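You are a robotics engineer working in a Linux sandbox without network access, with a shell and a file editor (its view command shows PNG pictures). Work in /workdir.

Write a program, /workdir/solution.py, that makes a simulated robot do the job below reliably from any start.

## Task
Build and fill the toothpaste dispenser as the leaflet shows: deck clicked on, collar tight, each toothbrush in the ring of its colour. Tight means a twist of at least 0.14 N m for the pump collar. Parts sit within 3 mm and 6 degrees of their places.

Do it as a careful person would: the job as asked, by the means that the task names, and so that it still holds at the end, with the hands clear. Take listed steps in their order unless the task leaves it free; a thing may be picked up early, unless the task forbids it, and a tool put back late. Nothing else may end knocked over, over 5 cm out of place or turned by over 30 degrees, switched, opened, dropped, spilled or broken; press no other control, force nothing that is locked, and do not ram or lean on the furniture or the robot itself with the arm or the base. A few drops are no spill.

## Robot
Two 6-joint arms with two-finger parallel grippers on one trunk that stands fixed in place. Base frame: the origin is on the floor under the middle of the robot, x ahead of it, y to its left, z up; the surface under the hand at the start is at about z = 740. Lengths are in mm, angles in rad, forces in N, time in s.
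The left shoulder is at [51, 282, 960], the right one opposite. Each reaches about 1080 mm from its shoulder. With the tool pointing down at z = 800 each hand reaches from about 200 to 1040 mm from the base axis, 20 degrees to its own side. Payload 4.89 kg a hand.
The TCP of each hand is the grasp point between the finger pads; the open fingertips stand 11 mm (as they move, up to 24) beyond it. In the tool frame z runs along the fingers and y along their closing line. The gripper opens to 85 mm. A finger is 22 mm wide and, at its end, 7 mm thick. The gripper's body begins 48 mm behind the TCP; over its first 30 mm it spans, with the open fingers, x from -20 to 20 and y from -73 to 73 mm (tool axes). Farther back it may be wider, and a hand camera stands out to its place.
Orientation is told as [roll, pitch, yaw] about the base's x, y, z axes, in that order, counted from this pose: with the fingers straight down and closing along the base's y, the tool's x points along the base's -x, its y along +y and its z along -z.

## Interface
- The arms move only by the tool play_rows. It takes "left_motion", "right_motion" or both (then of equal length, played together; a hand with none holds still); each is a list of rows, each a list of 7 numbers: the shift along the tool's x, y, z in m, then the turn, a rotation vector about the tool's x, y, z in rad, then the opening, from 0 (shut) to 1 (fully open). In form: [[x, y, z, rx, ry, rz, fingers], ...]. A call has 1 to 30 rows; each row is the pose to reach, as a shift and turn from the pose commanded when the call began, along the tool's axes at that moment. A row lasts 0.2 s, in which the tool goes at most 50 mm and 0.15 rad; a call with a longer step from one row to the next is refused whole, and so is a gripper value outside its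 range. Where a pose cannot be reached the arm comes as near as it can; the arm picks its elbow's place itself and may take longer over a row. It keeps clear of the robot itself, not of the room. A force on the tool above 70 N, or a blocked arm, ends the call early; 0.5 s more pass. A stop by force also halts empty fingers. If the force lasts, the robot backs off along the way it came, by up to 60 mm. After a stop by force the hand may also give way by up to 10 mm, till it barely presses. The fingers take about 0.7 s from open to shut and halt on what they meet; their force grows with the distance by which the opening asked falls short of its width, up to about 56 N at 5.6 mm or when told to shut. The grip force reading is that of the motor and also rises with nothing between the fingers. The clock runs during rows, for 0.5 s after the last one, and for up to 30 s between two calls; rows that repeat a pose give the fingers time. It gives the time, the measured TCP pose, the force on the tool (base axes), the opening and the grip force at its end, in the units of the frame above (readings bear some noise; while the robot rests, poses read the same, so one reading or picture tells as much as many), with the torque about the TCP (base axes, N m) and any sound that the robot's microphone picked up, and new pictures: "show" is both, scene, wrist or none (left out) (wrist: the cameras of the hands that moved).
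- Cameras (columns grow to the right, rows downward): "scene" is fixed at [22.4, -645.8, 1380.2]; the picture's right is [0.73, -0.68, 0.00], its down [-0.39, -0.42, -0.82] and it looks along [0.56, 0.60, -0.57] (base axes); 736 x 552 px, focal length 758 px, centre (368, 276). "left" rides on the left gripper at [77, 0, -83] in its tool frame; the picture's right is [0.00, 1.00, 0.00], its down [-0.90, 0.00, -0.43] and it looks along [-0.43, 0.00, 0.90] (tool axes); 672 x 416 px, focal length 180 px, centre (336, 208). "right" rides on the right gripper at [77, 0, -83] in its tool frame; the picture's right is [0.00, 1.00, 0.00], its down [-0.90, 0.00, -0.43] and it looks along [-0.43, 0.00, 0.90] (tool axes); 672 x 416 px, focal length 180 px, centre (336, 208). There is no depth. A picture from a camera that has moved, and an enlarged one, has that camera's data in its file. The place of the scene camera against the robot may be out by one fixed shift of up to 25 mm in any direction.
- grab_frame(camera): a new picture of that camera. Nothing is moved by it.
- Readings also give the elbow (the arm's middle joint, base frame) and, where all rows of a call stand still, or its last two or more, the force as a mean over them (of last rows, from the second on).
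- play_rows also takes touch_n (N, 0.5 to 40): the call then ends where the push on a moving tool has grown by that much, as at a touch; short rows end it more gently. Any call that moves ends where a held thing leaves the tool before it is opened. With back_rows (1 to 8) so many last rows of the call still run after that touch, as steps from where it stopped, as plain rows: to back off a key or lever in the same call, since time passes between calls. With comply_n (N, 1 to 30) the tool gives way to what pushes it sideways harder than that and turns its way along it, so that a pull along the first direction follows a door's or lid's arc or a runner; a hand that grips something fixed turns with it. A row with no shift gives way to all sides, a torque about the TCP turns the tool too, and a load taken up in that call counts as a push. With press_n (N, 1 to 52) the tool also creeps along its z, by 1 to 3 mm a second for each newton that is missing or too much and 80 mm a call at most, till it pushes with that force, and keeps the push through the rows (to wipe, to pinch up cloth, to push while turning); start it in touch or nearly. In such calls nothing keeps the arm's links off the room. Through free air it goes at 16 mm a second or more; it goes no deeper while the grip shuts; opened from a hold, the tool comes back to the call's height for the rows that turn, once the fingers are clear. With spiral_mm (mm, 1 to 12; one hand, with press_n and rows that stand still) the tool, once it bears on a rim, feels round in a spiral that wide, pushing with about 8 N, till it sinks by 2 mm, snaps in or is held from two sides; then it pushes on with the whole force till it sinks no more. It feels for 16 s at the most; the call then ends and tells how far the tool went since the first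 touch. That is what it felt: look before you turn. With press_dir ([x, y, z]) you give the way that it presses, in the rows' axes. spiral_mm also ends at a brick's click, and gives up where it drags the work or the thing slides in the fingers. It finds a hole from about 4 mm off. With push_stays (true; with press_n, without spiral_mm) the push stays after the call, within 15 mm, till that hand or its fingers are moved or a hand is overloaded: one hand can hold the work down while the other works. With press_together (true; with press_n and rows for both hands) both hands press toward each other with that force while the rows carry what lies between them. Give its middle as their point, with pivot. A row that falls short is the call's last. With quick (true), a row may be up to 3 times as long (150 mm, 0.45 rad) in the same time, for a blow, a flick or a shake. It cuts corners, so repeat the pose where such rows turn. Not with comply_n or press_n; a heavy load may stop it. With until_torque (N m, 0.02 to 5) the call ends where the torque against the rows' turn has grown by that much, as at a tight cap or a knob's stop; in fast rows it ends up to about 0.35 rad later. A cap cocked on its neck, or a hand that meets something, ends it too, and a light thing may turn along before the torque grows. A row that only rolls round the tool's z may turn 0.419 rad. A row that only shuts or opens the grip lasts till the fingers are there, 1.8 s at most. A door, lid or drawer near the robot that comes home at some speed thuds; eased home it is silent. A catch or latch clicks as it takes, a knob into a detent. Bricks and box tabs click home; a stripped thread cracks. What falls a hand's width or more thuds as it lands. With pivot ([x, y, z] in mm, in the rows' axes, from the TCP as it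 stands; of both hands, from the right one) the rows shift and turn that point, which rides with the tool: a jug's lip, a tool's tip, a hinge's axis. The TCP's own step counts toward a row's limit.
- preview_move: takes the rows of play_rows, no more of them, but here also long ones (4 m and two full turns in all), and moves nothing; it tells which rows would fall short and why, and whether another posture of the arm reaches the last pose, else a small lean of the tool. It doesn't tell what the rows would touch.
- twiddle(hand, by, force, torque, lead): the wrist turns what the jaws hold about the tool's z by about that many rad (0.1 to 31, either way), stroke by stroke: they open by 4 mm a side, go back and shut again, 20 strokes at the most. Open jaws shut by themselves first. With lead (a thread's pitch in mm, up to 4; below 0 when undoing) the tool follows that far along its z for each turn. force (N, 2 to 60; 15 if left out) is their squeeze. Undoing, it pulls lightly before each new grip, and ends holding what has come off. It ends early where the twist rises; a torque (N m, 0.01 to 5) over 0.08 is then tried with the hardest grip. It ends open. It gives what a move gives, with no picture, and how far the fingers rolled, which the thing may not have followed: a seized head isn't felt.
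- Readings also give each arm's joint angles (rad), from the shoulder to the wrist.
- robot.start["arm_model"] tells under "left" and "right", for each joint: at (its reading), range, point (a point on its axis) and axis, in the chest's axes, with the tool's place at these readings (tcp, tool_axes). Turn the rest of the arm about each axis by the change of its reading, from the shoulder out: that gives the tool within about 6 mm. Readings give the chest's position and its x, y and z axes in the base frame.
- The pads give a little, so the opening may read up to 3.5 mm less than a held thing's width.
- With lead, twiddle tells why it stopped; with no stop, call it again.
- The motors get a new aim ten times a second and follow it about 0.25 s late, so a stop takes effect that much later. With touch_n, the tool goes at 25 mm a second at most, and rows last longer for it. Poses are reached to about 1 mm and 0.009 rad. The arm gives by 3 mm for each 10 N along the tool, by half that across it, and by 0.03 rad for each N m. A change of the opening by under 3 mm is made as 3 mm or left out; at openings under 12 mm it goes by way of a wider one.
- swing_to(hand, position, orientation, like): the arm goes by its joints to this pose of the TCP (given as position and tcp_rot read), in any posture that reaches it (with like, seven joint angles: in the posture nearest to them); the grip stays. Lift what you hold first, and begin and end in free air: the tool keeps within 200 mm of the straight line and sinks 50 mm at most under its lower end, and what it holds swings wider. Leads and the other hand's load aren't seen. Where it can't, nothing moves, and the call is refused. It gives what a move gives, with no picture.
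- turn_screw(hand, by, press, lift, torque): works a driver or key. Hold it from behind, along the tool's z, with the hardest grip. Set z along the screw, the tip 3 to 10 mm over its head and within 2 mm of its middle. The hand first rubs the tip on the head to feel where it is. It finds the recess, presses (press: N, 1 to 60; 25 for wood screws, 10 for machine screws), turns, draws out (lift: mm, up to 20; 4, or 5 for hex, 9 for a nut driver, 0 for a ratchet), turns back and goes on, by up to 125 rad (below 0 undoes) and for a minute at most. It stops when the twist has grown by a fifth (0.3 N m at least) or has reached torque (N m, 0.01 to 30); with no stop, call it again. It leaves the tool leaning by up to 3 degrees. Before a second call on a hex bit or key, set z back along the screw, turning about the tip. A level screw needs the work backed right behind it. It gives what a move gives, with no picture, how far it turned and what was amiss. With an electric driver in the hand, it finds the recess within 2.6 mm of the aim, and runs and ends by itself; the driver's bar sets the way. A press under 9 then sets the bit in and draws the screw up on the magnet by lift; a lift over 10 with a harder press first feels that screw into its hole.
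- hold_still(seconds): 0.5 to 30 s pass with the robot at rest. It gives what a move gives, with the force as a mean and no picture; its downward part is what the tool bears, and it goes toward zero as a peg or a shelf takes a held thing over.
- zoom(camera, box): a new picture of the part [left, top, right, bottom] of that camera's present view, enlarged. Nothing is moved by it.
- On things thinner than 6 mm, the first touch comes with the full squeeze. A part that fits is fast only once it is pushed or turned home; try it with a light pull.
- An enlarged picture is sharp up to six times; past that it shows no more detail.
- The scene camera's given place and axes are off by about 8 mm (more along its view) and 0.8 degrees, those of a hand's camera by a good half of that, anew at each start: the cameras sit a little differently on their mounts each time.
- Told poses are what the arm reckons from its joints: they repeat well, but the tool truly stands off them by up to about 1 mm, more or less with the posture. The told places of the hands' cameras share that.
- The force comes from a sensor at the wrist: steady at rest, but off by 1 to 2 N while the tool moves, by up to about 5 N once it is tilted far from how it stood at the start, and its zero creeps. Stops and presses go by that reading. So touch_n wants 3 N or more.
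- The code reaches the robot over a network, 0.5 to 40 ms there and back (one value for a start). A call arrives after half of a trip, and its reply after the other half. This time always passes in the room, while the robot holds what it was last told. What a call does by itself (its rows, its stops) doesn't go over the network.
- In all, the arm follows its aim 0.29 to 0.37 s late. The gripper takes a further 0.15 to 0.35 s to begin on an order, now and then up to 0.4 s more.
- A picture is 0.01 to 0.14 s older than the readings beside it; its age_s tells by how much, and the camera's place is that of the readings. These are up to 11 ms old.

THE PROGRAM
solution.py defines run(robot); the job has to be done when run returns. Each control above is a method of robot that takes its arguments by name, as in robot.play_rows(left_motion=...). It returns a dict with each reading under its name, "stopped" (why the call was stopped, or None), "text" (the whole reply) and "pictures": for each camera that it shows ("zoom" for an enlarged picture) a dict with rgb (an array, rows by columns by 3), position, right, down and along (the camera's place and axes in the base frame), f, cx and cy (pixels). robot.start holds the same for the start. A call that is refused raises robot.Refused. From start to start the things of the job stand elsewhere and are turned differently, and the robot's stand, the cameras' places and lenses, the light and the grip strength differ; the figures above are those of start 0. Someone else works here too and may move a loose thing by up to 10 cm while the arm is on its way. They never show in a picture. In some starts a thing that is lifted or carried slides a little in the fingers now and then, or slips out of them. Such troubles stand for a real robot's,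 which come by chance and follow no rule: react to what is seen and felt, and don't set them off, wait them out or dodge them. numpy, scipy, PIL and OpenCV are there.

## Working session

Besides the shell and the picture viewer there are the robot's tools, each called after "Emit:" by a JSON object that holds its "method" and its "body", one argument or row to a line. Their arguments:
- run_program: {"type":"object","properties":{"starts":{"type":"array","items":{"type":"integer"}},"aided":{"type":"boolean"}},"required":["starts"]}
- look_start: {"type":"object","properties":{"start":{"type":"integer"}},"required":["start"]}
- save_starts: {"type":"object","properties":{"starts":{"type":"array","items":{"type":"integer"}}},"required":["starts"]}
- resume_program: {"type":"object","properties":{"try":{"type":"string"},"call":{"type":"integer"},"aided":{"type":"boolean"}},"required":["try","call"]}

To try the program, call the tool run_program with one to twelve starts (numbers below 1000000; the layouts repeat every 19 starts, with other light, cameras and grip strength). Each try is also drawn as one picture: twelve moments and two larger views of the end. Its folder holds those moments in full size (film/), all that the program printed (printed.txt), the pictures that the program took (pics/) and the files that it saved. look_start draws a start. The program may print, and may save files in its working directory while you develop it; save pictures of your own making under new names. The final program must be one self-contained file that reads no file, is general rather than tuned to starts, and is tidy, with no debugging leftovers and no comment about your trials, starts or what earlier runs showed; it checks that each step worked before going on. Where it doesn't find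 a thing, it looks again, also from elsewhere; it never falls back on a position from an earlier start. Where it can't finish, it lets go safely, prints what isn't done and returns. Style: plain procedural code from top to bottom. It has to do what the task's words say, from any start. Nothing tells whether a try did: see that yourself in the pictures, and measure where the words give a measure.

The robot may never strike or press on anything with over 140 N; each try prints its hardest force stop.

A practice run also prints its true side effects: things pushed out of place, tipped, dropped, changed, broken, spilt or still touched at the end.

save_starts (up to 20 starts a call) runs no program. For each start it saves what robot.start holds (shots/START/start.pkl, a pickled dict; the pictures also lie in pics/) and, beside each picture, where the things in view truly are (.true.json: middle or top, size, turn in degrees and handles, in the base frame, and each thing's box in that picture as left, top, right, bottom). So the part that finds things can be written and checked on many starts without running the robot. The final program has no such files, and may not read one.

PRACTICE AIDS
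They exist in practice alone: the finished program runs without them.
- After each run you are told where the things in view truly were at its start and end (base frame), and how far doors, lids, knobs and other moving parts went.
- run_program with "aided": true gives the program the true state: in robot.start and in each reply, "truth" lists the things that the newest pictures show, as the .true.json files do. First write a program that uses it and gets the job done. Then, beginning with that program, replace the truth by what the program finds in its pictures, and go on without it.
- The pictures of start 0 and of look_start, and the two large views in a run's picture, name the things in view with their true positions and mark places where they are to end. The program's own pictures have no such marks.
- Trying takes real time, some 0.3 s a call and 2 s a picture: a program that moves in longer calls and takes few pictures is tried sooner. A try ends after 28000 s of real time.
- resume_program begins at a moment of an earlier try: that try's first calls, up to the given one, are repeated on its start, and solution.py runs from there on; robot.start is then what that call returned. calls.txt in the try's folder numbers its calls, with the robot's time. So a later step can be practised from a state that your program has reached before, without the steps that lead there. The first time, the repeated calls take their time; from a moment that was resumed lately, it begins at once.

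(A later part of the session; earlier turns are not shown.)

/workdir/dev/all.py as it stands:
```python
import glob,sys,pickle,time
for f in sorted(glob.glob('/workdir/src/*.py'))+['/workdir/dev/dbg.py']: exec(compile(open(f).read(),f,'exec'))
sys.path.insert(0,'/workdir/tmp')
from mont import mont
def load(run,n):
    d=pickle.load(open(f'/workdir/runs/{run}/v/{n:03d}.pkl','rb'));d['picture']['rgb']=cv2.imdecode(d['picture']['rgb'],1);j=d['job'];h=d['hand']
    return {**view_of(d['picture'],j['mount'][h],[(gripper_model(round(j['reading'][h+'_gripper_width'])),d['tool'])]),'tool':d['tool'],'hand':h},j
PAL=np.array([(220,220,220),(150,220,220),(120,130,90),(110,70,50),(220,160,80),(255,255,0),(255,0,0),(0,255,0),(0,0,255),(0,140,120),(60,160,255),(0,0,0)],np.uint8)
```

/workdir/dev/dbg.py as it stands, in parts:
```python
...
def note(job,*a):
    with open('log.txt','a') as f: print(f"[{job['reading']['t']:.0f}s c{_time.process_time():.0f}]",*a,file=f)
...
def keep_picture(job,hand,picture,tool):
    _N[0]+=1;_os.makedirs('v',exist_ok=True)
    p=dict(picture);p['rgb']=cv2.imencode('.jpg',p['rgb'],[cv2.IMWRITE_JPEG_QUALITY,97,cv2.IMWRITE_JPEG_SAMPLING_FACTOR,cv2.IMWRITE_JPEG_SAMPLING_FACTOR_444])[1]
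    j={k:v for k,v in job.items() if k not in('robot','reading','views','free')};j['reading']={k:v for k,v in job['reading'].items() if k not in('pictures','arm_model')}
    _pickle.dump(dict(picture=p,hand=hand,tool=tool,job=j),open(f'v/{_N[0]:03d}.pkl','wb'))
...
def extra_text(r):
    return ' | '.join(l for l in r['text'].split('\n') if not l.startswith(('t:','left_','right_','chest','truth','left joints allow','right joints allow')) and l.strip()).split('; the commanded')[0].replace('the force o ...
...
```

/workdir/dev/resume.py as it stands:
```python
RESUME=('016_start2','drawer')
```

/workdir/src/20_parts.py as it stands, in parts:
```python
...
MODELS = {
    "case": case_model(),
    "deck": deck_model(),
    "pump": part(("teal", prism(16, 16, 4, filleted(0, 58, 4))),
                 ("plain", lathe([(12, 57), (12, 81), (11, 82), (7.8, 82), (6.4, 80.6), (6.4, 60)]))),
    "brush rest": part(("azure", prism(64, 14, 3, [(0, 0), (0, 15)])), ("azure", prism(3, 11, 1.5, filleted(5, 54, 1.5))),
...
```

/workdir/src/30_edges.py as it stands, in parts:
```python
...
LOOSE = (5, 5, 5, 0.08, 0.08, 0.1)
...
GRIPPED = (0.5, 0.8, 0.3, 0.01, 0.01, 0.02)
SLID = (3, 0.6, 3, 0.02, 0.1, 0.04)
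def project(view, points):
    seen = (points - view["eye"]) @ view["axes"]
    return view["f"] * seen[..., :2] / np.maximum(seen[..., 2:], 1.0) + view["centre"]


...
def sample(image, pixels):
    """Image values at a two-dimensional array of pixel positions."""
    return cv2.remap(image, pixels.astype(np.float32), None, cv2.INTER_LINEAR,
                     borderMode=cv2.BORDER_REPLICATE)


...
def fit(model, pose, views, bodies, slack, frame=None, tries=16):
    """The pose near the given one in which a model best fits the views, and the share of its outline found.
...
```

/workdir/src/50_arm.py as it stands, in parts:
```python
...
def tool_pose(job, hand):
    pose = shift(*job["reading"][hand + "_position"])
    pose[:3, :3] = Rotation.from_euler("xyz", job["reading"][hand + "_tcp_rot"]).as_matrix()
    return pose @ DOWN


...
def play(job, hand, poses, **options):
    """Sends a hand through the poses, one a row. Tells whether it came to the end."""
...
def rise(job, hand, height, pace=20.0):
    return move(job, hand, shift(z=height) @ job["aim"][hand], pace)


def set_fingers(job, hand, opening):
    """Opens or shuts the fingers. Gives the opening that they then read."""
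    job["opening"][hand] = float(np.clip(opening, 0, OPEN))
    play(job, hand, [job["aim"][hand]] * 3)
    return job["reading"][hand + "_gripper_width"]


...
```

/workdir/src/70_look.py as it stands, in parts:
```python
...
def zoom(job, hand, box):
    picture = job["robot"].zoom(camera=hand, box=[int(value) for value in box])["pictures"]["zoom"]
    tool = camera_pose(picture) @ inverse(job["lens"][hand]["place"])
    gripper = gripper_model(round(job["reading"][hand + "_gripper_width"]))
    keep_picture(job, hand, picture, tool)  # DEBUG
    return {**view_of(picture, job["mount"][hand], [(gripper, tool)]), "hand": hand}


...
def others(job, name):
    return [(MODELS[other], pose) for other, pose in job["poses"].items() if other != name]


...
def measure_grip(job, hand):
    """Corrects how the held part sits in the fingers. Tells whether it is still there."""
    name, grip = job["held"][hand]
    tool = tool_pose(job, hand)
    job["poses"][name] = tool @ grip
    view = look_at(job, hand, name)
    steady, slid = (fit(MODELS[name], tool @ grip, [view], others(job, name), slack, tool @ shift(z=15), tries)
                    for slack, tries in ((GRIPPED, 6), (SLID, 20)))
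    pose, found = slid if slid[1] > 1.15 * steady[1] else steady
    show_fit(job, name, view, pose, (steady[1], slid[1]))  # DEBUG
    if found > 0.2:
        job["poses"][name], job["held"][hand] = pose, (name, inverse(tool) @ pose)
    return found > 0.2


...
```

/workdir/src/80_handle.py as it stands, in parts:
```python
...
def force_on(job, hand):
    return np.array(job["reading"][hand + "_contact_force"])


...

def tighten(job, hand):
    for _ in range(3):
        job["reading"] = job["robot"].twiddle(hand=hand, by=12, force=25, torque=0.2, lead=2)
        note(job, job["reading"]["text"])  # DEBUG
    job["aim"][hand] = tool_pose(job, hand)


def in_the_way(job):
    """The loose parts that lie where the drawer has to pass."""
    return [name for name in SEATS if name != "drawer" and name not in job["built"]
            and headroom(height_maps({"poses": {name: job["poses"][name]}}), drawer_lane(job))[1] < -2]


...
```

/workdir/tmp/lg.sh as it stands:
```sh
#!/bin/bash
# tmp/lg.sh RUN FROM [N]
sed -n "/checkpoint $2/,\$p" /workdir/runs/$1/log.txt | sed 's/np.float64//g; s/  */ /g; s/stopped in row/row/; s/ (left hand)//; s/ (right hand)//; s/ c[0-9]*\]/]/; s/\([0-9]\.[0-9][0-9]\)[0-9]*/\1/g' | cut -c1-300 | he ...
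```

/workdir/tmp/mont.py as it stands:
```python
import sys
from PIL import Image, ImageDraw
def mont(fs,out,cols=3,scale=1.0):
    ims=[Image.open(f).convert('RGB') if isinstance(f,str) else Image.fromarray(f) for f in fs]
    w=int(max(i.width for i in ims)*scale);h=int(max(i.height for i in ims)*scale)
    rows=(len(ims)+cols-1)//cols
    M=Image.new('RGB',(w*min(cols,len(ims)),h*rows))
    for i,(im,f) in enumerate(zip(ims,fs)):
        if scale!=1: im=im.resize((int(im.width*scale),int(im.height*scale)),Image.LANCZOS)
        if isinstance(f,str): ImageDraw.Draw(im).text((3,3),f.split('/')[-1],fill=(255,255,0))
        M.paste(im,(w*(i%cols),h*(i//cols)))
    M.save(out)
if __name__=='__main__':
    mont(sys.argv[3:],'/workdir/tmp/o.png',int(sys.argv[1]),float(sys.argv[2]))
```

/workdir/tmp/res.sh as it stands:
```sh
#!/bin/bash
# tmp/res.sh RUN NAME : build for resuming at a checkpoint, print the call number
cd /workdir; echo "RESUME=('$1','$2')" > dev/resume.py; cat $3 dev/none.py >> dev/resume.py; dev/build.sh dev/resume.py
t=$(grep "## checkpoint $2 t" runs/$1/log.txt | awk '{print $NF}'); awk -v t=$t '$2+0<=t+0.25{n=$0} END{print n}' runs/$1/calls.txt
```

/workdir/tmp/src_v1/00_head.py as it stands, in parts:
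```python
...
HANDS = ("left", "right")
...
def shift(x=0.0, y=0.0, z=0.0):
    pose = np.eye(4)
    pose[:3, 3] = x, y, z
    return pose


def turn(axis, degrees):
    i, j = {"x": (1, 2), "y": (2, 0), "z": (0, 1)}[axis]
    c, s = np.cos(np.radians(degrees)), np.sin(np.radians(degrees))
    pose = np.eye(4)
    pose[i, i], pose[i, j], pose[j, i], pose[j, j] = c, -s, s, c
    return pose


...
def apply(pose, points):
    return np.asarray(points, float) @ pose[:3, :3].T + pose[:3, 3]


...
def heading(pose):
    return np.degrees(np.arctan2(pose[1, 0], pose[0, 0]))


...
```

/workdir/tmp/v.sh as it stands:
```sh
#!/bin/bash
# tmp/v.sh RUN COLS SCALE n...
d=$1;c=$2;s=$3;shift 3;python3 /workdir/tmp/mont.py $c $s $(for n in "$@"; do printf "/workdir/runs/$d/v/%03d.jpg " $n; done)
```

```bash
cd /workdir; tmp/lg.sh 019_start2 drawer 200 | sed -n '/transfer drawer/,$p' | head -100
```

```text
[322s] === transfer drawer right 2.2 36 [ -0. -48. 31.63 180. 0. 90. ] case
[334s] fit#7 drawer 0.53 d [ 0.99 -2.3 -0.48] [ 0. 0.04 -0.27]
[340s] fit#8 drawer 0.41 d [ 0.58 -0.23 0.21] [-0.01 0.13 -0.03]
[343s] gripped drawer 14.1 42.6 [-0.1 0.1 1.4]
[345s] fit#9 drawer [0.39 0.41] d [-0.4 -0.73 0.08] [0.02 0.08 0.62]
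[350s] fit#10 drawer [0.12 0.42] d [ 0.7 -0.67 -3.86] [ 0.56 5.7 -0.21]
[350s] fit#11 case 0.25 d [ 1.87 -1.12 0.08] [0.01 0.17 0.22]
[350s] insert drawer [0. 0.] left 73.22 off [-72.68 9. 4.65]
[358s] > row 5: touch
[358s] fit#12 drawer [0.41 0.43] d [-0.3 0.18 -0.25] [ 0.09 0.16 -0.02]
[358s] fit#13 case 0.31 d [ 1. -0.14 -0.25] [0.03 0.11 0.3 ]
[358s] insert drawer [0. 0.] left 64.97 off [-64.49 7.93 -0.23]
[366s] > row 6: touch
[366s] fit#14 drawer [0.44 0.44] d [-0.14 -0.09 0.13] [ 0.06 -0.16 -0.05]
[366s] fit#15 case 0.34 d [ 1.78 -0.1 -0.03] [0.06 0.12 0.54]
[366s] insert drawer [0.6 0. ] left 65.1 off [-64.6 8.17 0.09]
[373s] fit#16 drawer [0.43 0.43] d [ 0.24 0.09 -0.2 ] [-0.01 0.17 0.04]
[373s] fit#17 case 0.37 d [ 0.16 -0.21 -0.36] [0.09 0.13 0.01]
[373s] insert drawer [-0.44 0.41] left 58.33 off [-57.99 6.32 -0.33]
[377s] fit#18 drawer [0.4 0.4] d [ 0.07 -0.01 0.4 ] [-0.06 -0.27 0.05]
[377s] fit#19 case 0.41 d [-0.02 -0.27 0.12] [ 0.07 0.08 -0.07]
[377s] insert drawer [ 0.05 -0.6 ] left 32.6 off [-32.42 3.4 -0.08]
[381s] fit#20 drawer [0.38 0.39] d [-0.24 0.04 -0.02] [ 0.02 0.07 -0.04]
[381s] fit#21 case 0.39 d [-0.37 0.13 0.07] [ 0.04 0.08 -0. ]
[381s] insert drawer [0.37 0.48] left 7.87 off [-7.88 0.39 -0.19]
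[402s] poked right 0.34 0.17
[402s] pushed 0.17
[407s] fit#22 case 0.33 d [0.07 0.45 0.65] [ 0.37 -0.47 0.11]
[407s] fit#23 drawer 0.44 d [-0.25 -0.04 0.06] [-0.36 1.31 -0.29]
[407s] placed drawer ((0.25), (1.39))
[407s] ## checkpoint deck t 407.1
[407s] === transfer deck right 0.2 28 [ -3. 13. 44.1 180. 0. 0. ] case
[414s] fit#24 deck 0.54 d [ 0.08 0.23 -0.17] [-0.02 0.03 0. ]
[424s] fit#25 deck 0.49 d [ 0.14 -0.19 -0.15] [-0.01 -0.02 -0.06]
[428s] gripped deck 6.1 42.0 [-0.5 0.5 0.5]
[431s] fit#26 deck [0.23 0.49] d [-1.75 -1.45 -0.11] [-0. 0.06 -0.13]
[440s] fit#27 case 0.27 d [-1.15 -0.09 -0.27] [0.11 0.04 0.07]
[444s] fit#28 deck [0.16 0.2 ] d [-0.04 0.69 0.59] [ 1.97 -0.71 0.11]
[444s] insert deck [0. 0.] left 45.27 off [-0.03 -0.26 45.27]
[453s] > row 6: touch
[453s] fit#29 deck [0.2 0.49] d [-1.21 -1.62 -5.97] [-0.13 1.15 -0.32]
[453s] insert deck [0. 0.] left 23.4 off [-1.06 -1.73 23.38]
[465s] > row 13: touch
[465s] fit#30 deck [0.51 0.51] d [ 0.32 0.25 -0.15] [-0.05 0.12 0.11]
[465s] insert deck [0.6 0. ] left 1.8 off [ 0.64 -0.13 1.8 ]
[470s] > heard: snap
[470s] pressed [-2. -1.2 34. ]
[477s] fit#31 deck [0.51 0.51] d [-0.06 -0.51 0.07] [-0.18 -0.08 0.1 ]
[477s] left 0.60
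[494s] poked right 0.05 -0.45
[498s] pressed [-1.7 -0.9 48.9]
[503s] pushed -0.34
[508s] fit#32 case 0.66 d [-0.32 1. -0.01] [-0. -0.04 -0.1 ]
[508s] fit#33 deck 0.51 d [ 0.19 -0.54 0.58] [-0.4 -0.14 -0. ]
[508s] placed deck ((0.82), (0.42))
[508s] ## checkpoint collar t 507.9
[508s] === transfer collar left 1.2 60 [ -0. -0. 26.03 180. -0. 30. ] pump
[526s] fit#34 collar 0.39 d [-0.18 -0.74 0.49] [-0.03 -0.12 1.01]
[536s] fit#35 collar 0.35 d [-0.32 0.23 0.01] [-0.04 -0.12 0.23]
[539s] gripped collar 37.6 41.4 [ 0.4 -0.1 0.4]
[542s] fit#36 collar [0.36 0.42] d [ 0.76 -0.32 -0.84] [ 0.04 -1.18 -0.04]
[549s] fit#37 collar [0.33 0.33] d [-0.27 -0.07 -0.12] [ 0.02 0.22 -0. ]
[549s] fit#38 deck 0.43 d [-0.48 1.36 0.34] [-0.43 0.09 -0.09]
[549s] fit#39 pump 0.32 d [ 0.74 -0.3 0.04] [ 0. 0.01 -0. ]
[549s] insert collar [0. 0.] left 33.14 off [-3.06 -2.37 33.14]
[563s] > row 9: touch
[563s] fit#40 collar [0.36 0.37] d [-0.16 -0.27 0.03] [-0.15 -0.22 0.01]
[563s] fit#41 deck 0.43 d [-0.55 0.11 0.1 ] [-0.05 -0.07 0.1 ]
[563s] fit#42 pump 0.35 d [0.11 0.04 0.01] [-0. 0. 0.]
[563s] insert collar [0. 0.] left 6.88 off [ 0.5 -0.16 6.88]
[610s] t: 610.3
left_position: [765.3, -87.0, 839.3]
left_tcp_rot: [-0.00, -0.01, -2.94]
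left_contact_force: [0.4, 0.1, -0.1]
left_mean force: [0.23, -0.07, -0.14]
left_moment: [0.0, 0.07, -0.01]
left_gripper_width: 55.5
left_gripper_force: 0.1
left_joint angles: [0.46, 1.08, 0.0, 0.67, 1.74, 1.56, -2.47]
left_elbow: [393.1, 245.0, 1157.1]
right_position: [300.3, -429.2, 1130.1]
right_tcp_rot: [0.00, 0.00, -0.00]
right_contact_force: [0.6, 0.5, 0.6]
right_mean force: [0.53, 0.49, 0.7]
right_moment: [-0.08, 0.09, 0.03]
right_gripper_width: 84.7
right_gripper_force: 0.1
right_joint angles: [-0.63, -0.71, 0.0, 2.05, 1.32, 1.57, -0.62]
right_elbow: [-162.1, -249.0, 1280.0]
chest position: [-0.1, -0.0, 960.0]
chest axes: [[1.0, 0.0, 0.0], [0.0, 1.0, 0.0], [0.0, 0.0, 1.0]]
fingers rolled: 12.00
strokes: 5
[660s] t: 659.9
left_position: [766.1, -87.0, 836.7]
left_tcp_rot: [0.01, 0.01, -0.41]
left_contact_force: [0.4, -0.1, -0.2]
left_mean force: [0.41, -0.1, -0.11]
left_moment: [0.04, 0.06, -0.02]
left_gripper_width: 55.5
```

```bash
cd /workdir; tmp/lg.sh 019_start2 collar 200 | sed -n '/660s/,$p' | grep -v "^right_\|^chest\|_elbow\|joint\|left_gripper\|mean force\|tcp_rot"; tmp/v.sh 019_start2 3 0.9 10 15 27 28 29 37 $(ls runs/019_start2/v/*.jpg | tail -3 | sed 's/.*\/0*//; s/.jpg//')
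```

```text
[660s] t: 659.9
left_position: [766.1, -87.0, 836.7]
left_contact_force: [0.4, -0.1, -0.2]
left_moment: [0.04, 0.06, -0.02]
fingers rolled: 6.47
strokes: 5
stopped: the twist at the wrist rose to the torque asked for
[674s] t: 673.5
left_position: [766.1, -87.0, 836.8]
left_contact_force: [0.6, -0.1, 0.2]
left_moment: [0.02, 0.09, 0.0]
fingers rolled: 0.0
strokes: 2
stopped: the twist at the wrist rose to the torque asked for
[679s] fit#43 collar 0.53 d [ 0.17 0.54 -0.07] [ 0.07 -0.01 -1.38]
[679s] placed collar ((0.57), (0.06))
[679s] ## checkpoint soap holder t 678.8
[679s] === transfer soap holder right 0.4 84 [ -0. -0. 24.65 -180. 0. -90. ] deck
[693s] fit#44 soap holder 0.67 d [ 0.76 -1.3 0.08] [-0.1 -0.01 -0.09]
[698s] fit#45 soap holder 0.56 d [ 0.22 -0.19 -0.28] [-0.15 -0.03 -0.05]
[701s] gripped soap holder 61.9 42.2 [-0.2 0.4 1.5]
[703s] fit#46 soap holder [0.49 0.49] d [-0.98 -0.44 0.19] [-0.38 0.12 -0.19]
[709s] fit#47 soap holder [0.53 0.54] d [-0.78 -0.12 0.06] [ 0.09 -0.18 0.03]
[709s] fit#48 deck 0.06 d [-0.17 -0.05 -0.03] [ 0.02 0.02 -0.04]
```

View /workdir/tmp/o.png

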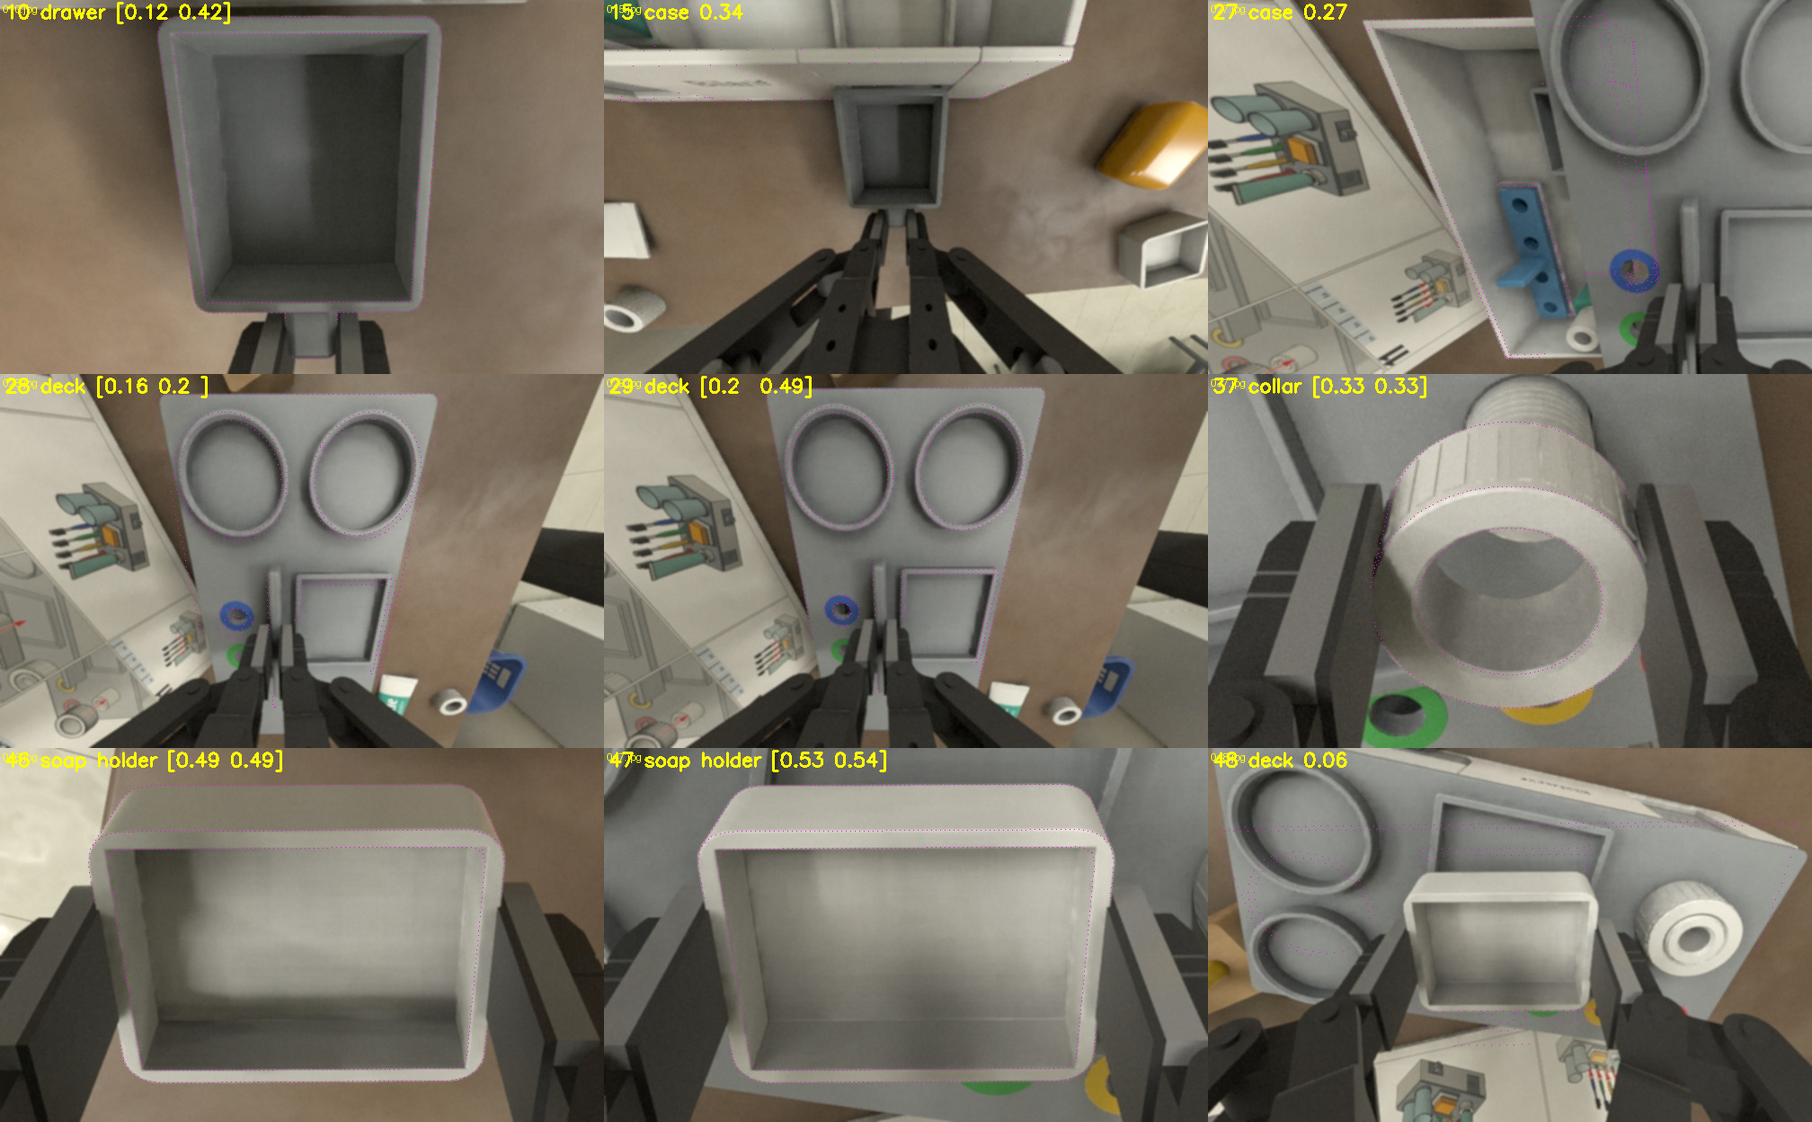

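```bash
cd /workdir; python3 - <<'E'
p='src/70_look.py';s=open(p).read()
s=s.replace('''    keep_picture(job, hand, picture, tool)  # DEBUG
''','''    for holder in HANDS:
        if job["held"][holder]:
            name, grip = job["held"][holder]
            job["poses"][name] = tool_pose(job, holder) @ grip
    keep_picture(job, hand, picture, tool)  # DEBUG
''')
s=s.replace('''    steady, slid = (fit(MODELS[name], tool @ grip, [view], others(job, name), slack, tool @ shift(z=15), tries)
                    for slack, tries in ((GRIPPED, 6), (SLID, 20)))
''','''
    def fitted(pose, slack, tries):
        return fit(MODELS[name], pose, [view], others(job, name), slack, tool @ shift(z=15), tries)

    steady = fitted(tool @ grip, GRIPPED, 4)
    slides = [fitted(shift(z=-slide) @ tool @ grip, SLID, 4) for slide in range(0, 12, 2)]
    slid = fitted(max(slides, key=lambda result: result[1])[0], SLID, 10)
''')
open(p,'w').write(s)

p='src/80_handle.py';s=open(p).read()
a=s.index('def tighten(');b=s.index('def in_the_way(')
s=s[:a]+'''def twist_on(job, hand):
    """The torque against a turn about the tool's axis, as a mean of a few readings."""
    moments = []
    for _ in range(2):
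        job["reading"] = job["robot"].hold_still(seconds=0.5)
        moments.append(job["reading"][hand + "_moment"])
    return -np.mean(moments, axis=0) @ job["aim"][hand][:3, 2]


def tighten(job, hand):
    job["reading"] = job["robot"].twiddle(hand=hand, by=28, force=25, torque=0.07, lead=2)
    note(job, extra_text(job["reading"]), tool_pose(job, hand)[2, 3])  # DEBUG
    job["aim"][hand], job["opening"][hand] = tool_pose(job, hand), job["reading"][hand + "_gripper_width"]
    idle = twist_on(job, hand)
    set_fingers(job, hand, 0)
    rise(job, hand, -4, 1)
    for _ in range(30):
        play(job, hand, [job["aim"][hand] @ turn("z", 2)] * 2)
        twist = twist_on(job, hand) - idle
        note(job, "twist", twist, heading(tool_pose(job, hand)), force_on(job, hand))  # DEBUG
        if twist > 0.25:
            break
    rise(job, hand, 4, 1)


'''+s[b:]
open(p,'w').write(s)
E
tmp/res.sh 019_start2 collar
```

```text
1504 solution.py
286 507.9 s zoom
```

Emit:
{"method": "resume_program", "body": {
  "try": "019_start2",
  "call": 286,
  "aided": true
}}

```text
start 2: the program crashed; ended at 551 s after 24 calls; force stops 0; side effects: td collar is still touched; picture: runs/020_start2/film.png
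truly, at the start (base frame, mm): dispenser case middle [777.0, -165.0, 771.0], turned -97.0 degrees; brush rest middle [984.0, 40.0, 767.0], turned 56.0 degrees; paste pump middle [632.0, 351.0, 781.0], turned 151.0 degrees; push paddle middle [709.0, 263.0, 772.0], turned -99.0 degrees; floss drawer middle [761.0, 18.0, 755.0], turned -93.0 degrees; mint toothpaste middle [651.0, 84.0, 753.0], turned -11.0 degrees; red toothbrush middle [814.0, -427.0, 837.0], turned -72.0 degrees; yellow toothbrush middle [786.0, -342.0, 837.0], turned -72.0 degrees; green toothbrush middle [828.0, -470.0, 837.0], turned -72.0 degrees; blue toothbrush middle [800.0, -385.0, 837.0], turned -72.0 degrees; small beaker middle [850.0, -596.0, 779.0], turned -15.0 degrees; small beaker middle [688.0, -471.0, 779.0], turned 66.0 degrees; soap holder middle [562.0, -434.0, 748.0], turned 17.0 degrees; amber soap middle [659.0, -387.0, 752.0], turned -26.0 degrees; top deck middle [606.0, -143.0, 756.0], turned -93.0 degrees; pump collar middle [554.0, 68.0, 748.0], turned -39.0 degrees
truly, at the end (base frame, mm): dispenser case middle [801.0, -162.0, 771.0], turned -91.0 degrees; brush rest middle [841.0, -117.0, 771.0], turned 89.0 degrees; paste pump middle [780.0, -86.0, 785.0], turned 89.0 degrees; push paddle middle [745.0, -85.0, 772.0], turned -91.0 degrees; floss drawer middle [694.0, -219.0, 755.0], turned -95.0 degrees; mint toothpaste middle [651.0, 84.0, 753.0], turned -11.0 degrees; red toothbrush middle [814.0, -427.0, 837.0], turned -72.0 degrees; yellow toothbrush middle [786.0, -342.0, 837.0], turned -72.0 degrees; green toothbrush middle [828.0, -470.0, 837.0], turned -72.0 degrees; blue toothbrush middle [800.0, -385.0, 837.0], turned -72.0 degrees; small beaker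 middle [850.0, -596.0, 779.0], turned -15.0 degrees; small beaker middle [688.0, -471.0, 779.0], turned 66.0 degrees; soap holder middle [562.0, -434.0, 748.0], turned 17.0 degrees; amber soap middle [659.0, -387.0, 752.0], turned -26.0 degrees; top deck middle [661.0, -623.0, 756.0], turned 135.0 degrees; pump collar middle [763.0, -90.0, 850.0], turned -52.0 degrees
Traceback (most recent call last):
  File "solution.py", line 1440, in run
    trouble = get_ready(job) or build(job)
                                ~~~~~^^^^^
  File "solution.py", line 1431, in build
    if not move_part(job, name):
           ~~~~~~~~~^^^^^^^^^^^
  File "solution.py", line 1393, in move_part
    if transfer(job, name, plan) and (direct or not for_good):
       ~~~~~~~~^^^^^^^^^^^^^^^^^
  File "solution.py", line 1332, in transfer
    raise SystemError("held")  # DEBUG
    ^^^^^^^^^^^^^^^^^^^^^^^^^
SystemError: held
```

```bash
cd /workdir; tmp/lg.sh 020_start2 collar 300 | grep -v "fit#" | head -100; tail -4 runs/020_start2/log.txt
```

```text
[506s] ## checkpoint collar t 506.4
[506s] === transfer collar left 1.2 60 [ -0. -0. 26.03 180. -0. 30. ] pump
[517s] === transfer collar left 1.2 60 [ -0. -0. 26.03 180. -0. 30. ] pump
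[540s] gripped collar 37.6 41.8 [ 0.1 -0.1 0.3]
[540s c4] gripped collar 37.6 41.8 [ 0.1 -0.1  0.3]
[543s c5]   fit#3 collar [0.4  0.43] d [ 0.21 -0.36 -0.01] [-0.   -0.52 -0.04]
[550s c6]   fit#4 collar [0.31 0.34] d [ 0.03 -0.43 -0.09] [ 0.08  0.09 -0.05]
[550s c6]   fit#5 deck 0.08 d [ 0.57  0.41 -0.13] [ 0.01 -0.01  0.3 ]
```

```bash
cd /workdir; ls runs | tail -4; cat src/80_handle.py
```

```text
017_start2
018_start2
019_start2
020_start2


# ---------------------------------------------------------------- taking and placing

GIVE = np.array([0.2, 0.2, 0.48])
SEARCH = [np.zeros(2)] * 2 + [radius * np.array([np.cos(angle), np.sin(angle)])
                              for radius, count in ((0.6, 5), (1.3, 8)) for angle in np.arange(count) * 2.4]


def force_on(job, hand):
    return np.array(job["reading"][hand + "_contact_force"])


def ease_off(job, hand, idle):
    """Takes the load off a hand until its force reads as it did when idle."""
    for _ in range(4):
        job["aim"][hand] = tool = tool_pose(job, hand)
        load = (force_on(job, hand) - idle) @ tool[:3, :3]
        if np.linalg.norm(load) < 2.5:
            return
        move(job, hand, tool @ shift(*(load * GIVE)), 8)


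def press(job, hand, way, force, idle):
    """Pushes firmly against the way, then eases off."""
    play(job, hand, [job["aim"][hand]] * 15, press_n=force, comply_n=3, press_dir=(-way @ job["aim"][hand][:3, :3]).tolist())
    note(job, "pressed", force_on(job, hand))  # DEBUG
    ease_off(job, hand, idle)


def withdraw(job, hand):
    """Lifts the hand off, and opens it wide on the way."""
    rise(job, hand, 45, 10)
    job["opening"][hand] = OPEN
    rise(job, hand, 20, 6)


def let_go(job, hand):
    """Opens the fingers a little and lifts the hand off."""
    name, grip = job["held"][hand]
    job["poses"][name], job["held"][hand] = tool_pose(job, hand) @ grip, None
    set_fingers(job, hand, job["reading"][hand + "_gripper_width"] + RELEASE + 1)
    withdraw(job, hand)


def take(job, name, plan):
    """Grips a part and lifts it. Tells whether the hand holds it."""
    hand, grasp, planned = plan["hand"], plan["grasp"], job["poses"][name]
    slack = LOOSE if name in ATTITUDES else STANDING
    if not (travel(job, hand, shift(z=HOVER) @ planned @ grasp["tool"]) and measure(job, hand, name, slack)):
        return False
    if offset(name, planned, job["poses"][name])[0] > 6:
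        return False
    planned = job["poses"][name]
    set_fingers(job, hand, plan["opening"])
    move(job, hand, shift(z=30) @ planned @ grasp["tool"])
    if (move(job, hand, planned @ grasp["tool"], 4, touch_n=6) and measure(job, hand, name, slack)
            and offset(name, planned, job["poses"][name])[0] < 3):
        width = set_fingers(job, hand, grasp["width"] - grasp["squeeze"])
        note(job, "gripped", name, width, job["reading"][hand + "_gripper_force"], force_on(job, hand))  # DEBUG
        if abs(width - grasp["width"] + 1) < 3.5:
            job["held"][hand] = name, inverse(tool_pose(job, hand)) @ job["poses"][name]
            rise(job, hand, HOVER, 12)
            if measure_grip(job, hand):
                return True
            job["held"][hand] = None
        set_fingers(job, hand, plan["opening"])
    job["lost"].add(name)
    rise(job, hand, HOVER)
    set_fingers(job, hand, OPEN)
    return False


def measure_seat(job, hand, seat):
    """Corrects the pose of what a seat belongs to. Tells whether it is where it was."""
    if seat["parent"] not in job["built"]:
        return True
    if not measure(job, hand, "deck" if "deck" in job["built"] else "case", STANDING):
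        return False
    if seat["parent"] not in ("case", "deck"):
        measure(job, hand, seat["parent"], SEATED)
        job["lost"].discard(seat["parent"])
    return True


def remaining(job, hand, plan):
    """The tool pose that puts the held part in its seat, the way out of the seat, and how far out the part is."""
    targets, way = seat_poses(job, plan["seat"])
    target, grip = nearest(targets, plan["target"]), job["held"][hand][1]
    return target @ inverse(grip), way, (tool_pose(job, hand) @ grip - target)[:3, 3] @ way


def advance(job, hand, way, length):
    """Feels ahead against the way, slowly at both ends."""
    start = job["aim"][hand]
    steps = [step for k, step in enumerate(np.arange(1.2, length, 1.2)) if step < 5 or step > length - 5 or k % 3 == 0]
    return play(job, hand, [shift(*(-way * step)) @ start for step in [*steps, length]], touch_n=4)


def feel_in(job, hand, plan):
    """Feels the held part into its seat, trying a little aside where it meets the rim. Tells whether it went in."""
    seat, name = plan["seat"], job["held"][hand][0]
    drop = plan["grasp"]["drop"] if seat is SEATS[name] else 0
    for aside in SEARCH:
        if not (measure_grip(job, hand) and (name == "deck" or measure_seat(job, hand, seat))):
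            return False
        goal, way, left = remaining(job, hand, plan)
        note(job, "insert", name, aside, "left", round(left, 2), "off", (tool_pose(job, hand) @ job["held"][hand][1] - goal @ job["held"][hand][1])[:3, 3])  # DEBUG
        if left < drop + seat["snug"] + 2:
            return True
        level = way[2] < 0.5
        if level and left < seat["depth"] - 3:
            advance(job, hand, way, min(left - drop, 25))
            continue
        out = min(left, seat["depth"]) + 2.5
        if out > left:
            move(job, hand, shift(*(way * (out - left))) @ job["aim"][hand])
        across = unit(np.cross(way, UP if level else goal[:3, 0]))
        goal = shift(*(way * out + aside @ [np.cross(way, across), across])) @ goal
        settle(job, hand, goal, apply(job["held"][hand][1], (0, 32 * level, 0)))
        advance(job, hand, way, 8 if level else out - (drop or -1.5))
    return False


def push_home(job, name):
    """Pushes a part that is partly in its seat home with the fingertips. Tells whether it got there."""
    maps, (targets, way) = height_maps(job, name), seat_poses(job, SEATS[name])
    target = nearest(targets, job["poses"][name])
    left = (job["poses"][name] - target)[:3, 3] @ way
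    start = shift(*(way * (max(left, 0) + 5)))
    cost, hand, push = min(((sum(stance_cost(maps, hand, pose @ push["tool"], (push["width"],)) for pose in (target, start @ target))
                             + np.allclose(job["aim"][hand], PARKED[hand]), hand, push)
                            for hand in HANDS for push in PUSHES[name]), key=lambda option: option[0])
    if cost == np.inf:
        return False
    goal = target @ push["tool"]
    set_fingers(job, hand, push["width"])
    if travel(job, hand, shift(z=12) @ start @ goal) and move(job, hand, start @ goal, 3, touch_n=4):
        idle = force_on(job, hand)
        advance(job, hand, way, max(left, 0) + 5.7)
        note(job, "poked", hand, cost, (tool_pose(job, hand) - goal)[:3, 3] @ way)  # DEBUG
        if SEATS[name]["snug"]:
            press(job, hand, way, 50, idle)
        left = (tool_pose(job, hand) - goal)[:3, 3] @ way
        note(job, "pushed", left)  # DEBUG
        move(job, hand, shift(*(3 * way)) @ job["aim"][hand])
    withdraw(job, hand)
    return left < 2 and measure_seat(job, hand, SEATS[name])


def bring(job, name, plan):
    """Carries the held part to the mouth of its seat. Tells whether it got there."""
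    hand = plan["hand"]
    if name == "deck" and plan["seat"]["parent"]:
        ahead = job["poses"]["case"][:3, 1] * np.sign(job["poses"]["case"][0, 1])
        if not (travel(job, hand, shift(*(70 * UP - 120 * ahead)) @ remaining(job, hand, plan)[0]) and measure_seat(job, hand, plan["seat"])):
            return False
    goal, way, _ = remaining(job, hand, plan)
    return travel(job, hand, shift(*(way * (plan["seat"]["depth"] + 5) + 10 * UP)) @ goal)


def transfer(job, name, plan):
    """Takes a part and puts it into the seat of a plan. Tells whether it is there."""
    hand = plan["hand"]
    note(job, "=== transfer", name, hand, round(plan["cost"], 1), plan["opening"], six(plan["grasp"]["tool"]), plan["seat"]["parent"])  # DEBUG
    if not take(job, name, plan):
        return False
    if not (bring(job, name, plan) and feel_in(job, hand, plan)):
        raise SystemError("held")  # DEBUG
    if name == "collar":
        tighten(job, hand)
    if name in ("deck", "tube") and plan["seat"]["parent"]:
        press(job, hand, UP, 35, force_on(job, hand))
        measure_grip(job, hand)
        note(job, "left", remaining(job, hand, plan)[2])  # DEBUG
    let_go(job, hand)
    if name in PUSHES and plan["seat"]["parent"]:
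        push_home(job, name)
    target = job["poses"][name] = nearest(seat_poses(job, plan["seat"])[0], plan["target"])
    measure(job, hand, name, LOOSE)
    note(job, "placed", name, offset(name, job["poses"][name], target))  # DEBUG
    if plan["seat"]["parent"]:
        job["poses"][name] = target
    return True


def twist_on(job, hand):
    """The torque against a turn about the tool's axis, as a mean of a few readings."""
    moments = []
    for _ in range(2):
        job["reading"] = job["robot"].hold_still(seconds=0.5)
        moments.append(job["reading"][hand + "_moment"])
    return -np.mean(moments, axis=0) @ job["aim"][hand][:3, 2]


def tighten(job, hand):
    job["reading"] = job["robot"].twiddle(hand=hand, by=28, force=25, torque=0.07, lead=2)
    note(job, extra_text(job["reading"]), tool_pose(job, hand)[2, 3])  # DEBUG
    job["aim"][hand], job["opening"][hand] = tool_pose(job, hand), job["reading"][hand + "_gripper_width"]
    idle = twist_on(job, hand)
    set_fingers(job, hand, 0)
    rise(job, hand, -4, 1)
    for _ in range(30):
        play(job, hand, [job["aim"][hand] @ turn("z", 2)] * 2)
        twist = twist_on(job, hand) - idle
        note(job, "twist", twist, heading(tool_pose(job, hand)), force_on(job, hand))  # DEBUG
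        if twist > 0.25:
            break
    rise(job, hand, 4, 1)


def in_the_way(job):
    """The loose parts that lie where the drawer has to pass."""
    return [name for name in SEATS if name != "drawer" and name not in job["built"]
            and headroom(height_maps({"poses": {name: job["poses"][name]}}), drawer_lane(job))[1] < -2]


def move_part(job, name, for_good=True):
    """Brings a part into its seat, or else only out of the way. Tells whether that worked."""
    for _ in range(6):
        if not all(find_again(job, other) for other in list(job["lost"])):
            return False
        maps = height_maps(job, name)
        takes = ways_to_take(maps, name, job["poses"][name])
        direct = for_good and best_transfer(job, maps, takes, SEATS[name])
        plan = direct or best_stopover(job, maps, name, takes)
        if not plan:
            note(job, "no plan", name, len(takes))  # DEBUG
            return False
        if transfer(job, name, plan) and (direct or not for_good):
            return True
    return False
```

```bash
cd /workdir; tmp/v.sh 016_start2 3 0.9 1 2 3 4 5 6
```

```text
(no output)
```

View /workdir/tmp/o.png

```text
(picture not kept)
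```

```bash
cd /workdir; cat > tmp/q.py <<'E'
exec(open('/workdir/dev/all.py').read())
for n in (3,4,6):
    v,j=load('016_start2',n);P,f=fit(MODELS['paddle'],j['poses']['paddle'],[v],others(j,'paddle'),LOOSE)
    z=np.arange(14,46,.25);x=np.arange(-9,9.1,1)
    G=np.stack(np.meshgrid(x,[-2.5],z),-1)[0]
    p=sample(v['rgb'],project(v,apply(P,G))).mean((0,2));p=p-np.median(p)
    print(n,round(f,2),[(z[k],round(float(p[k]))) for k in range(1,len(z)-1) if p[k]>6 and p[k]>=p[k-1] and p[k]>p[k+1]])
E
python3 tmp/q.py
```

```text
3 0.41 [(np.float64(23.25), 13), (np.float64(28.75), 16), (np.float64(34.25), 14)]
4 0.53 [(np.float64(23.5), 21), (np.float64(29.0), 19), (np.float64(34.25), 17)]
6 0.46 [(np.float64(22.5), 13), (np.float64(28.0), 11), (np.float64(33.75), 20)]
```

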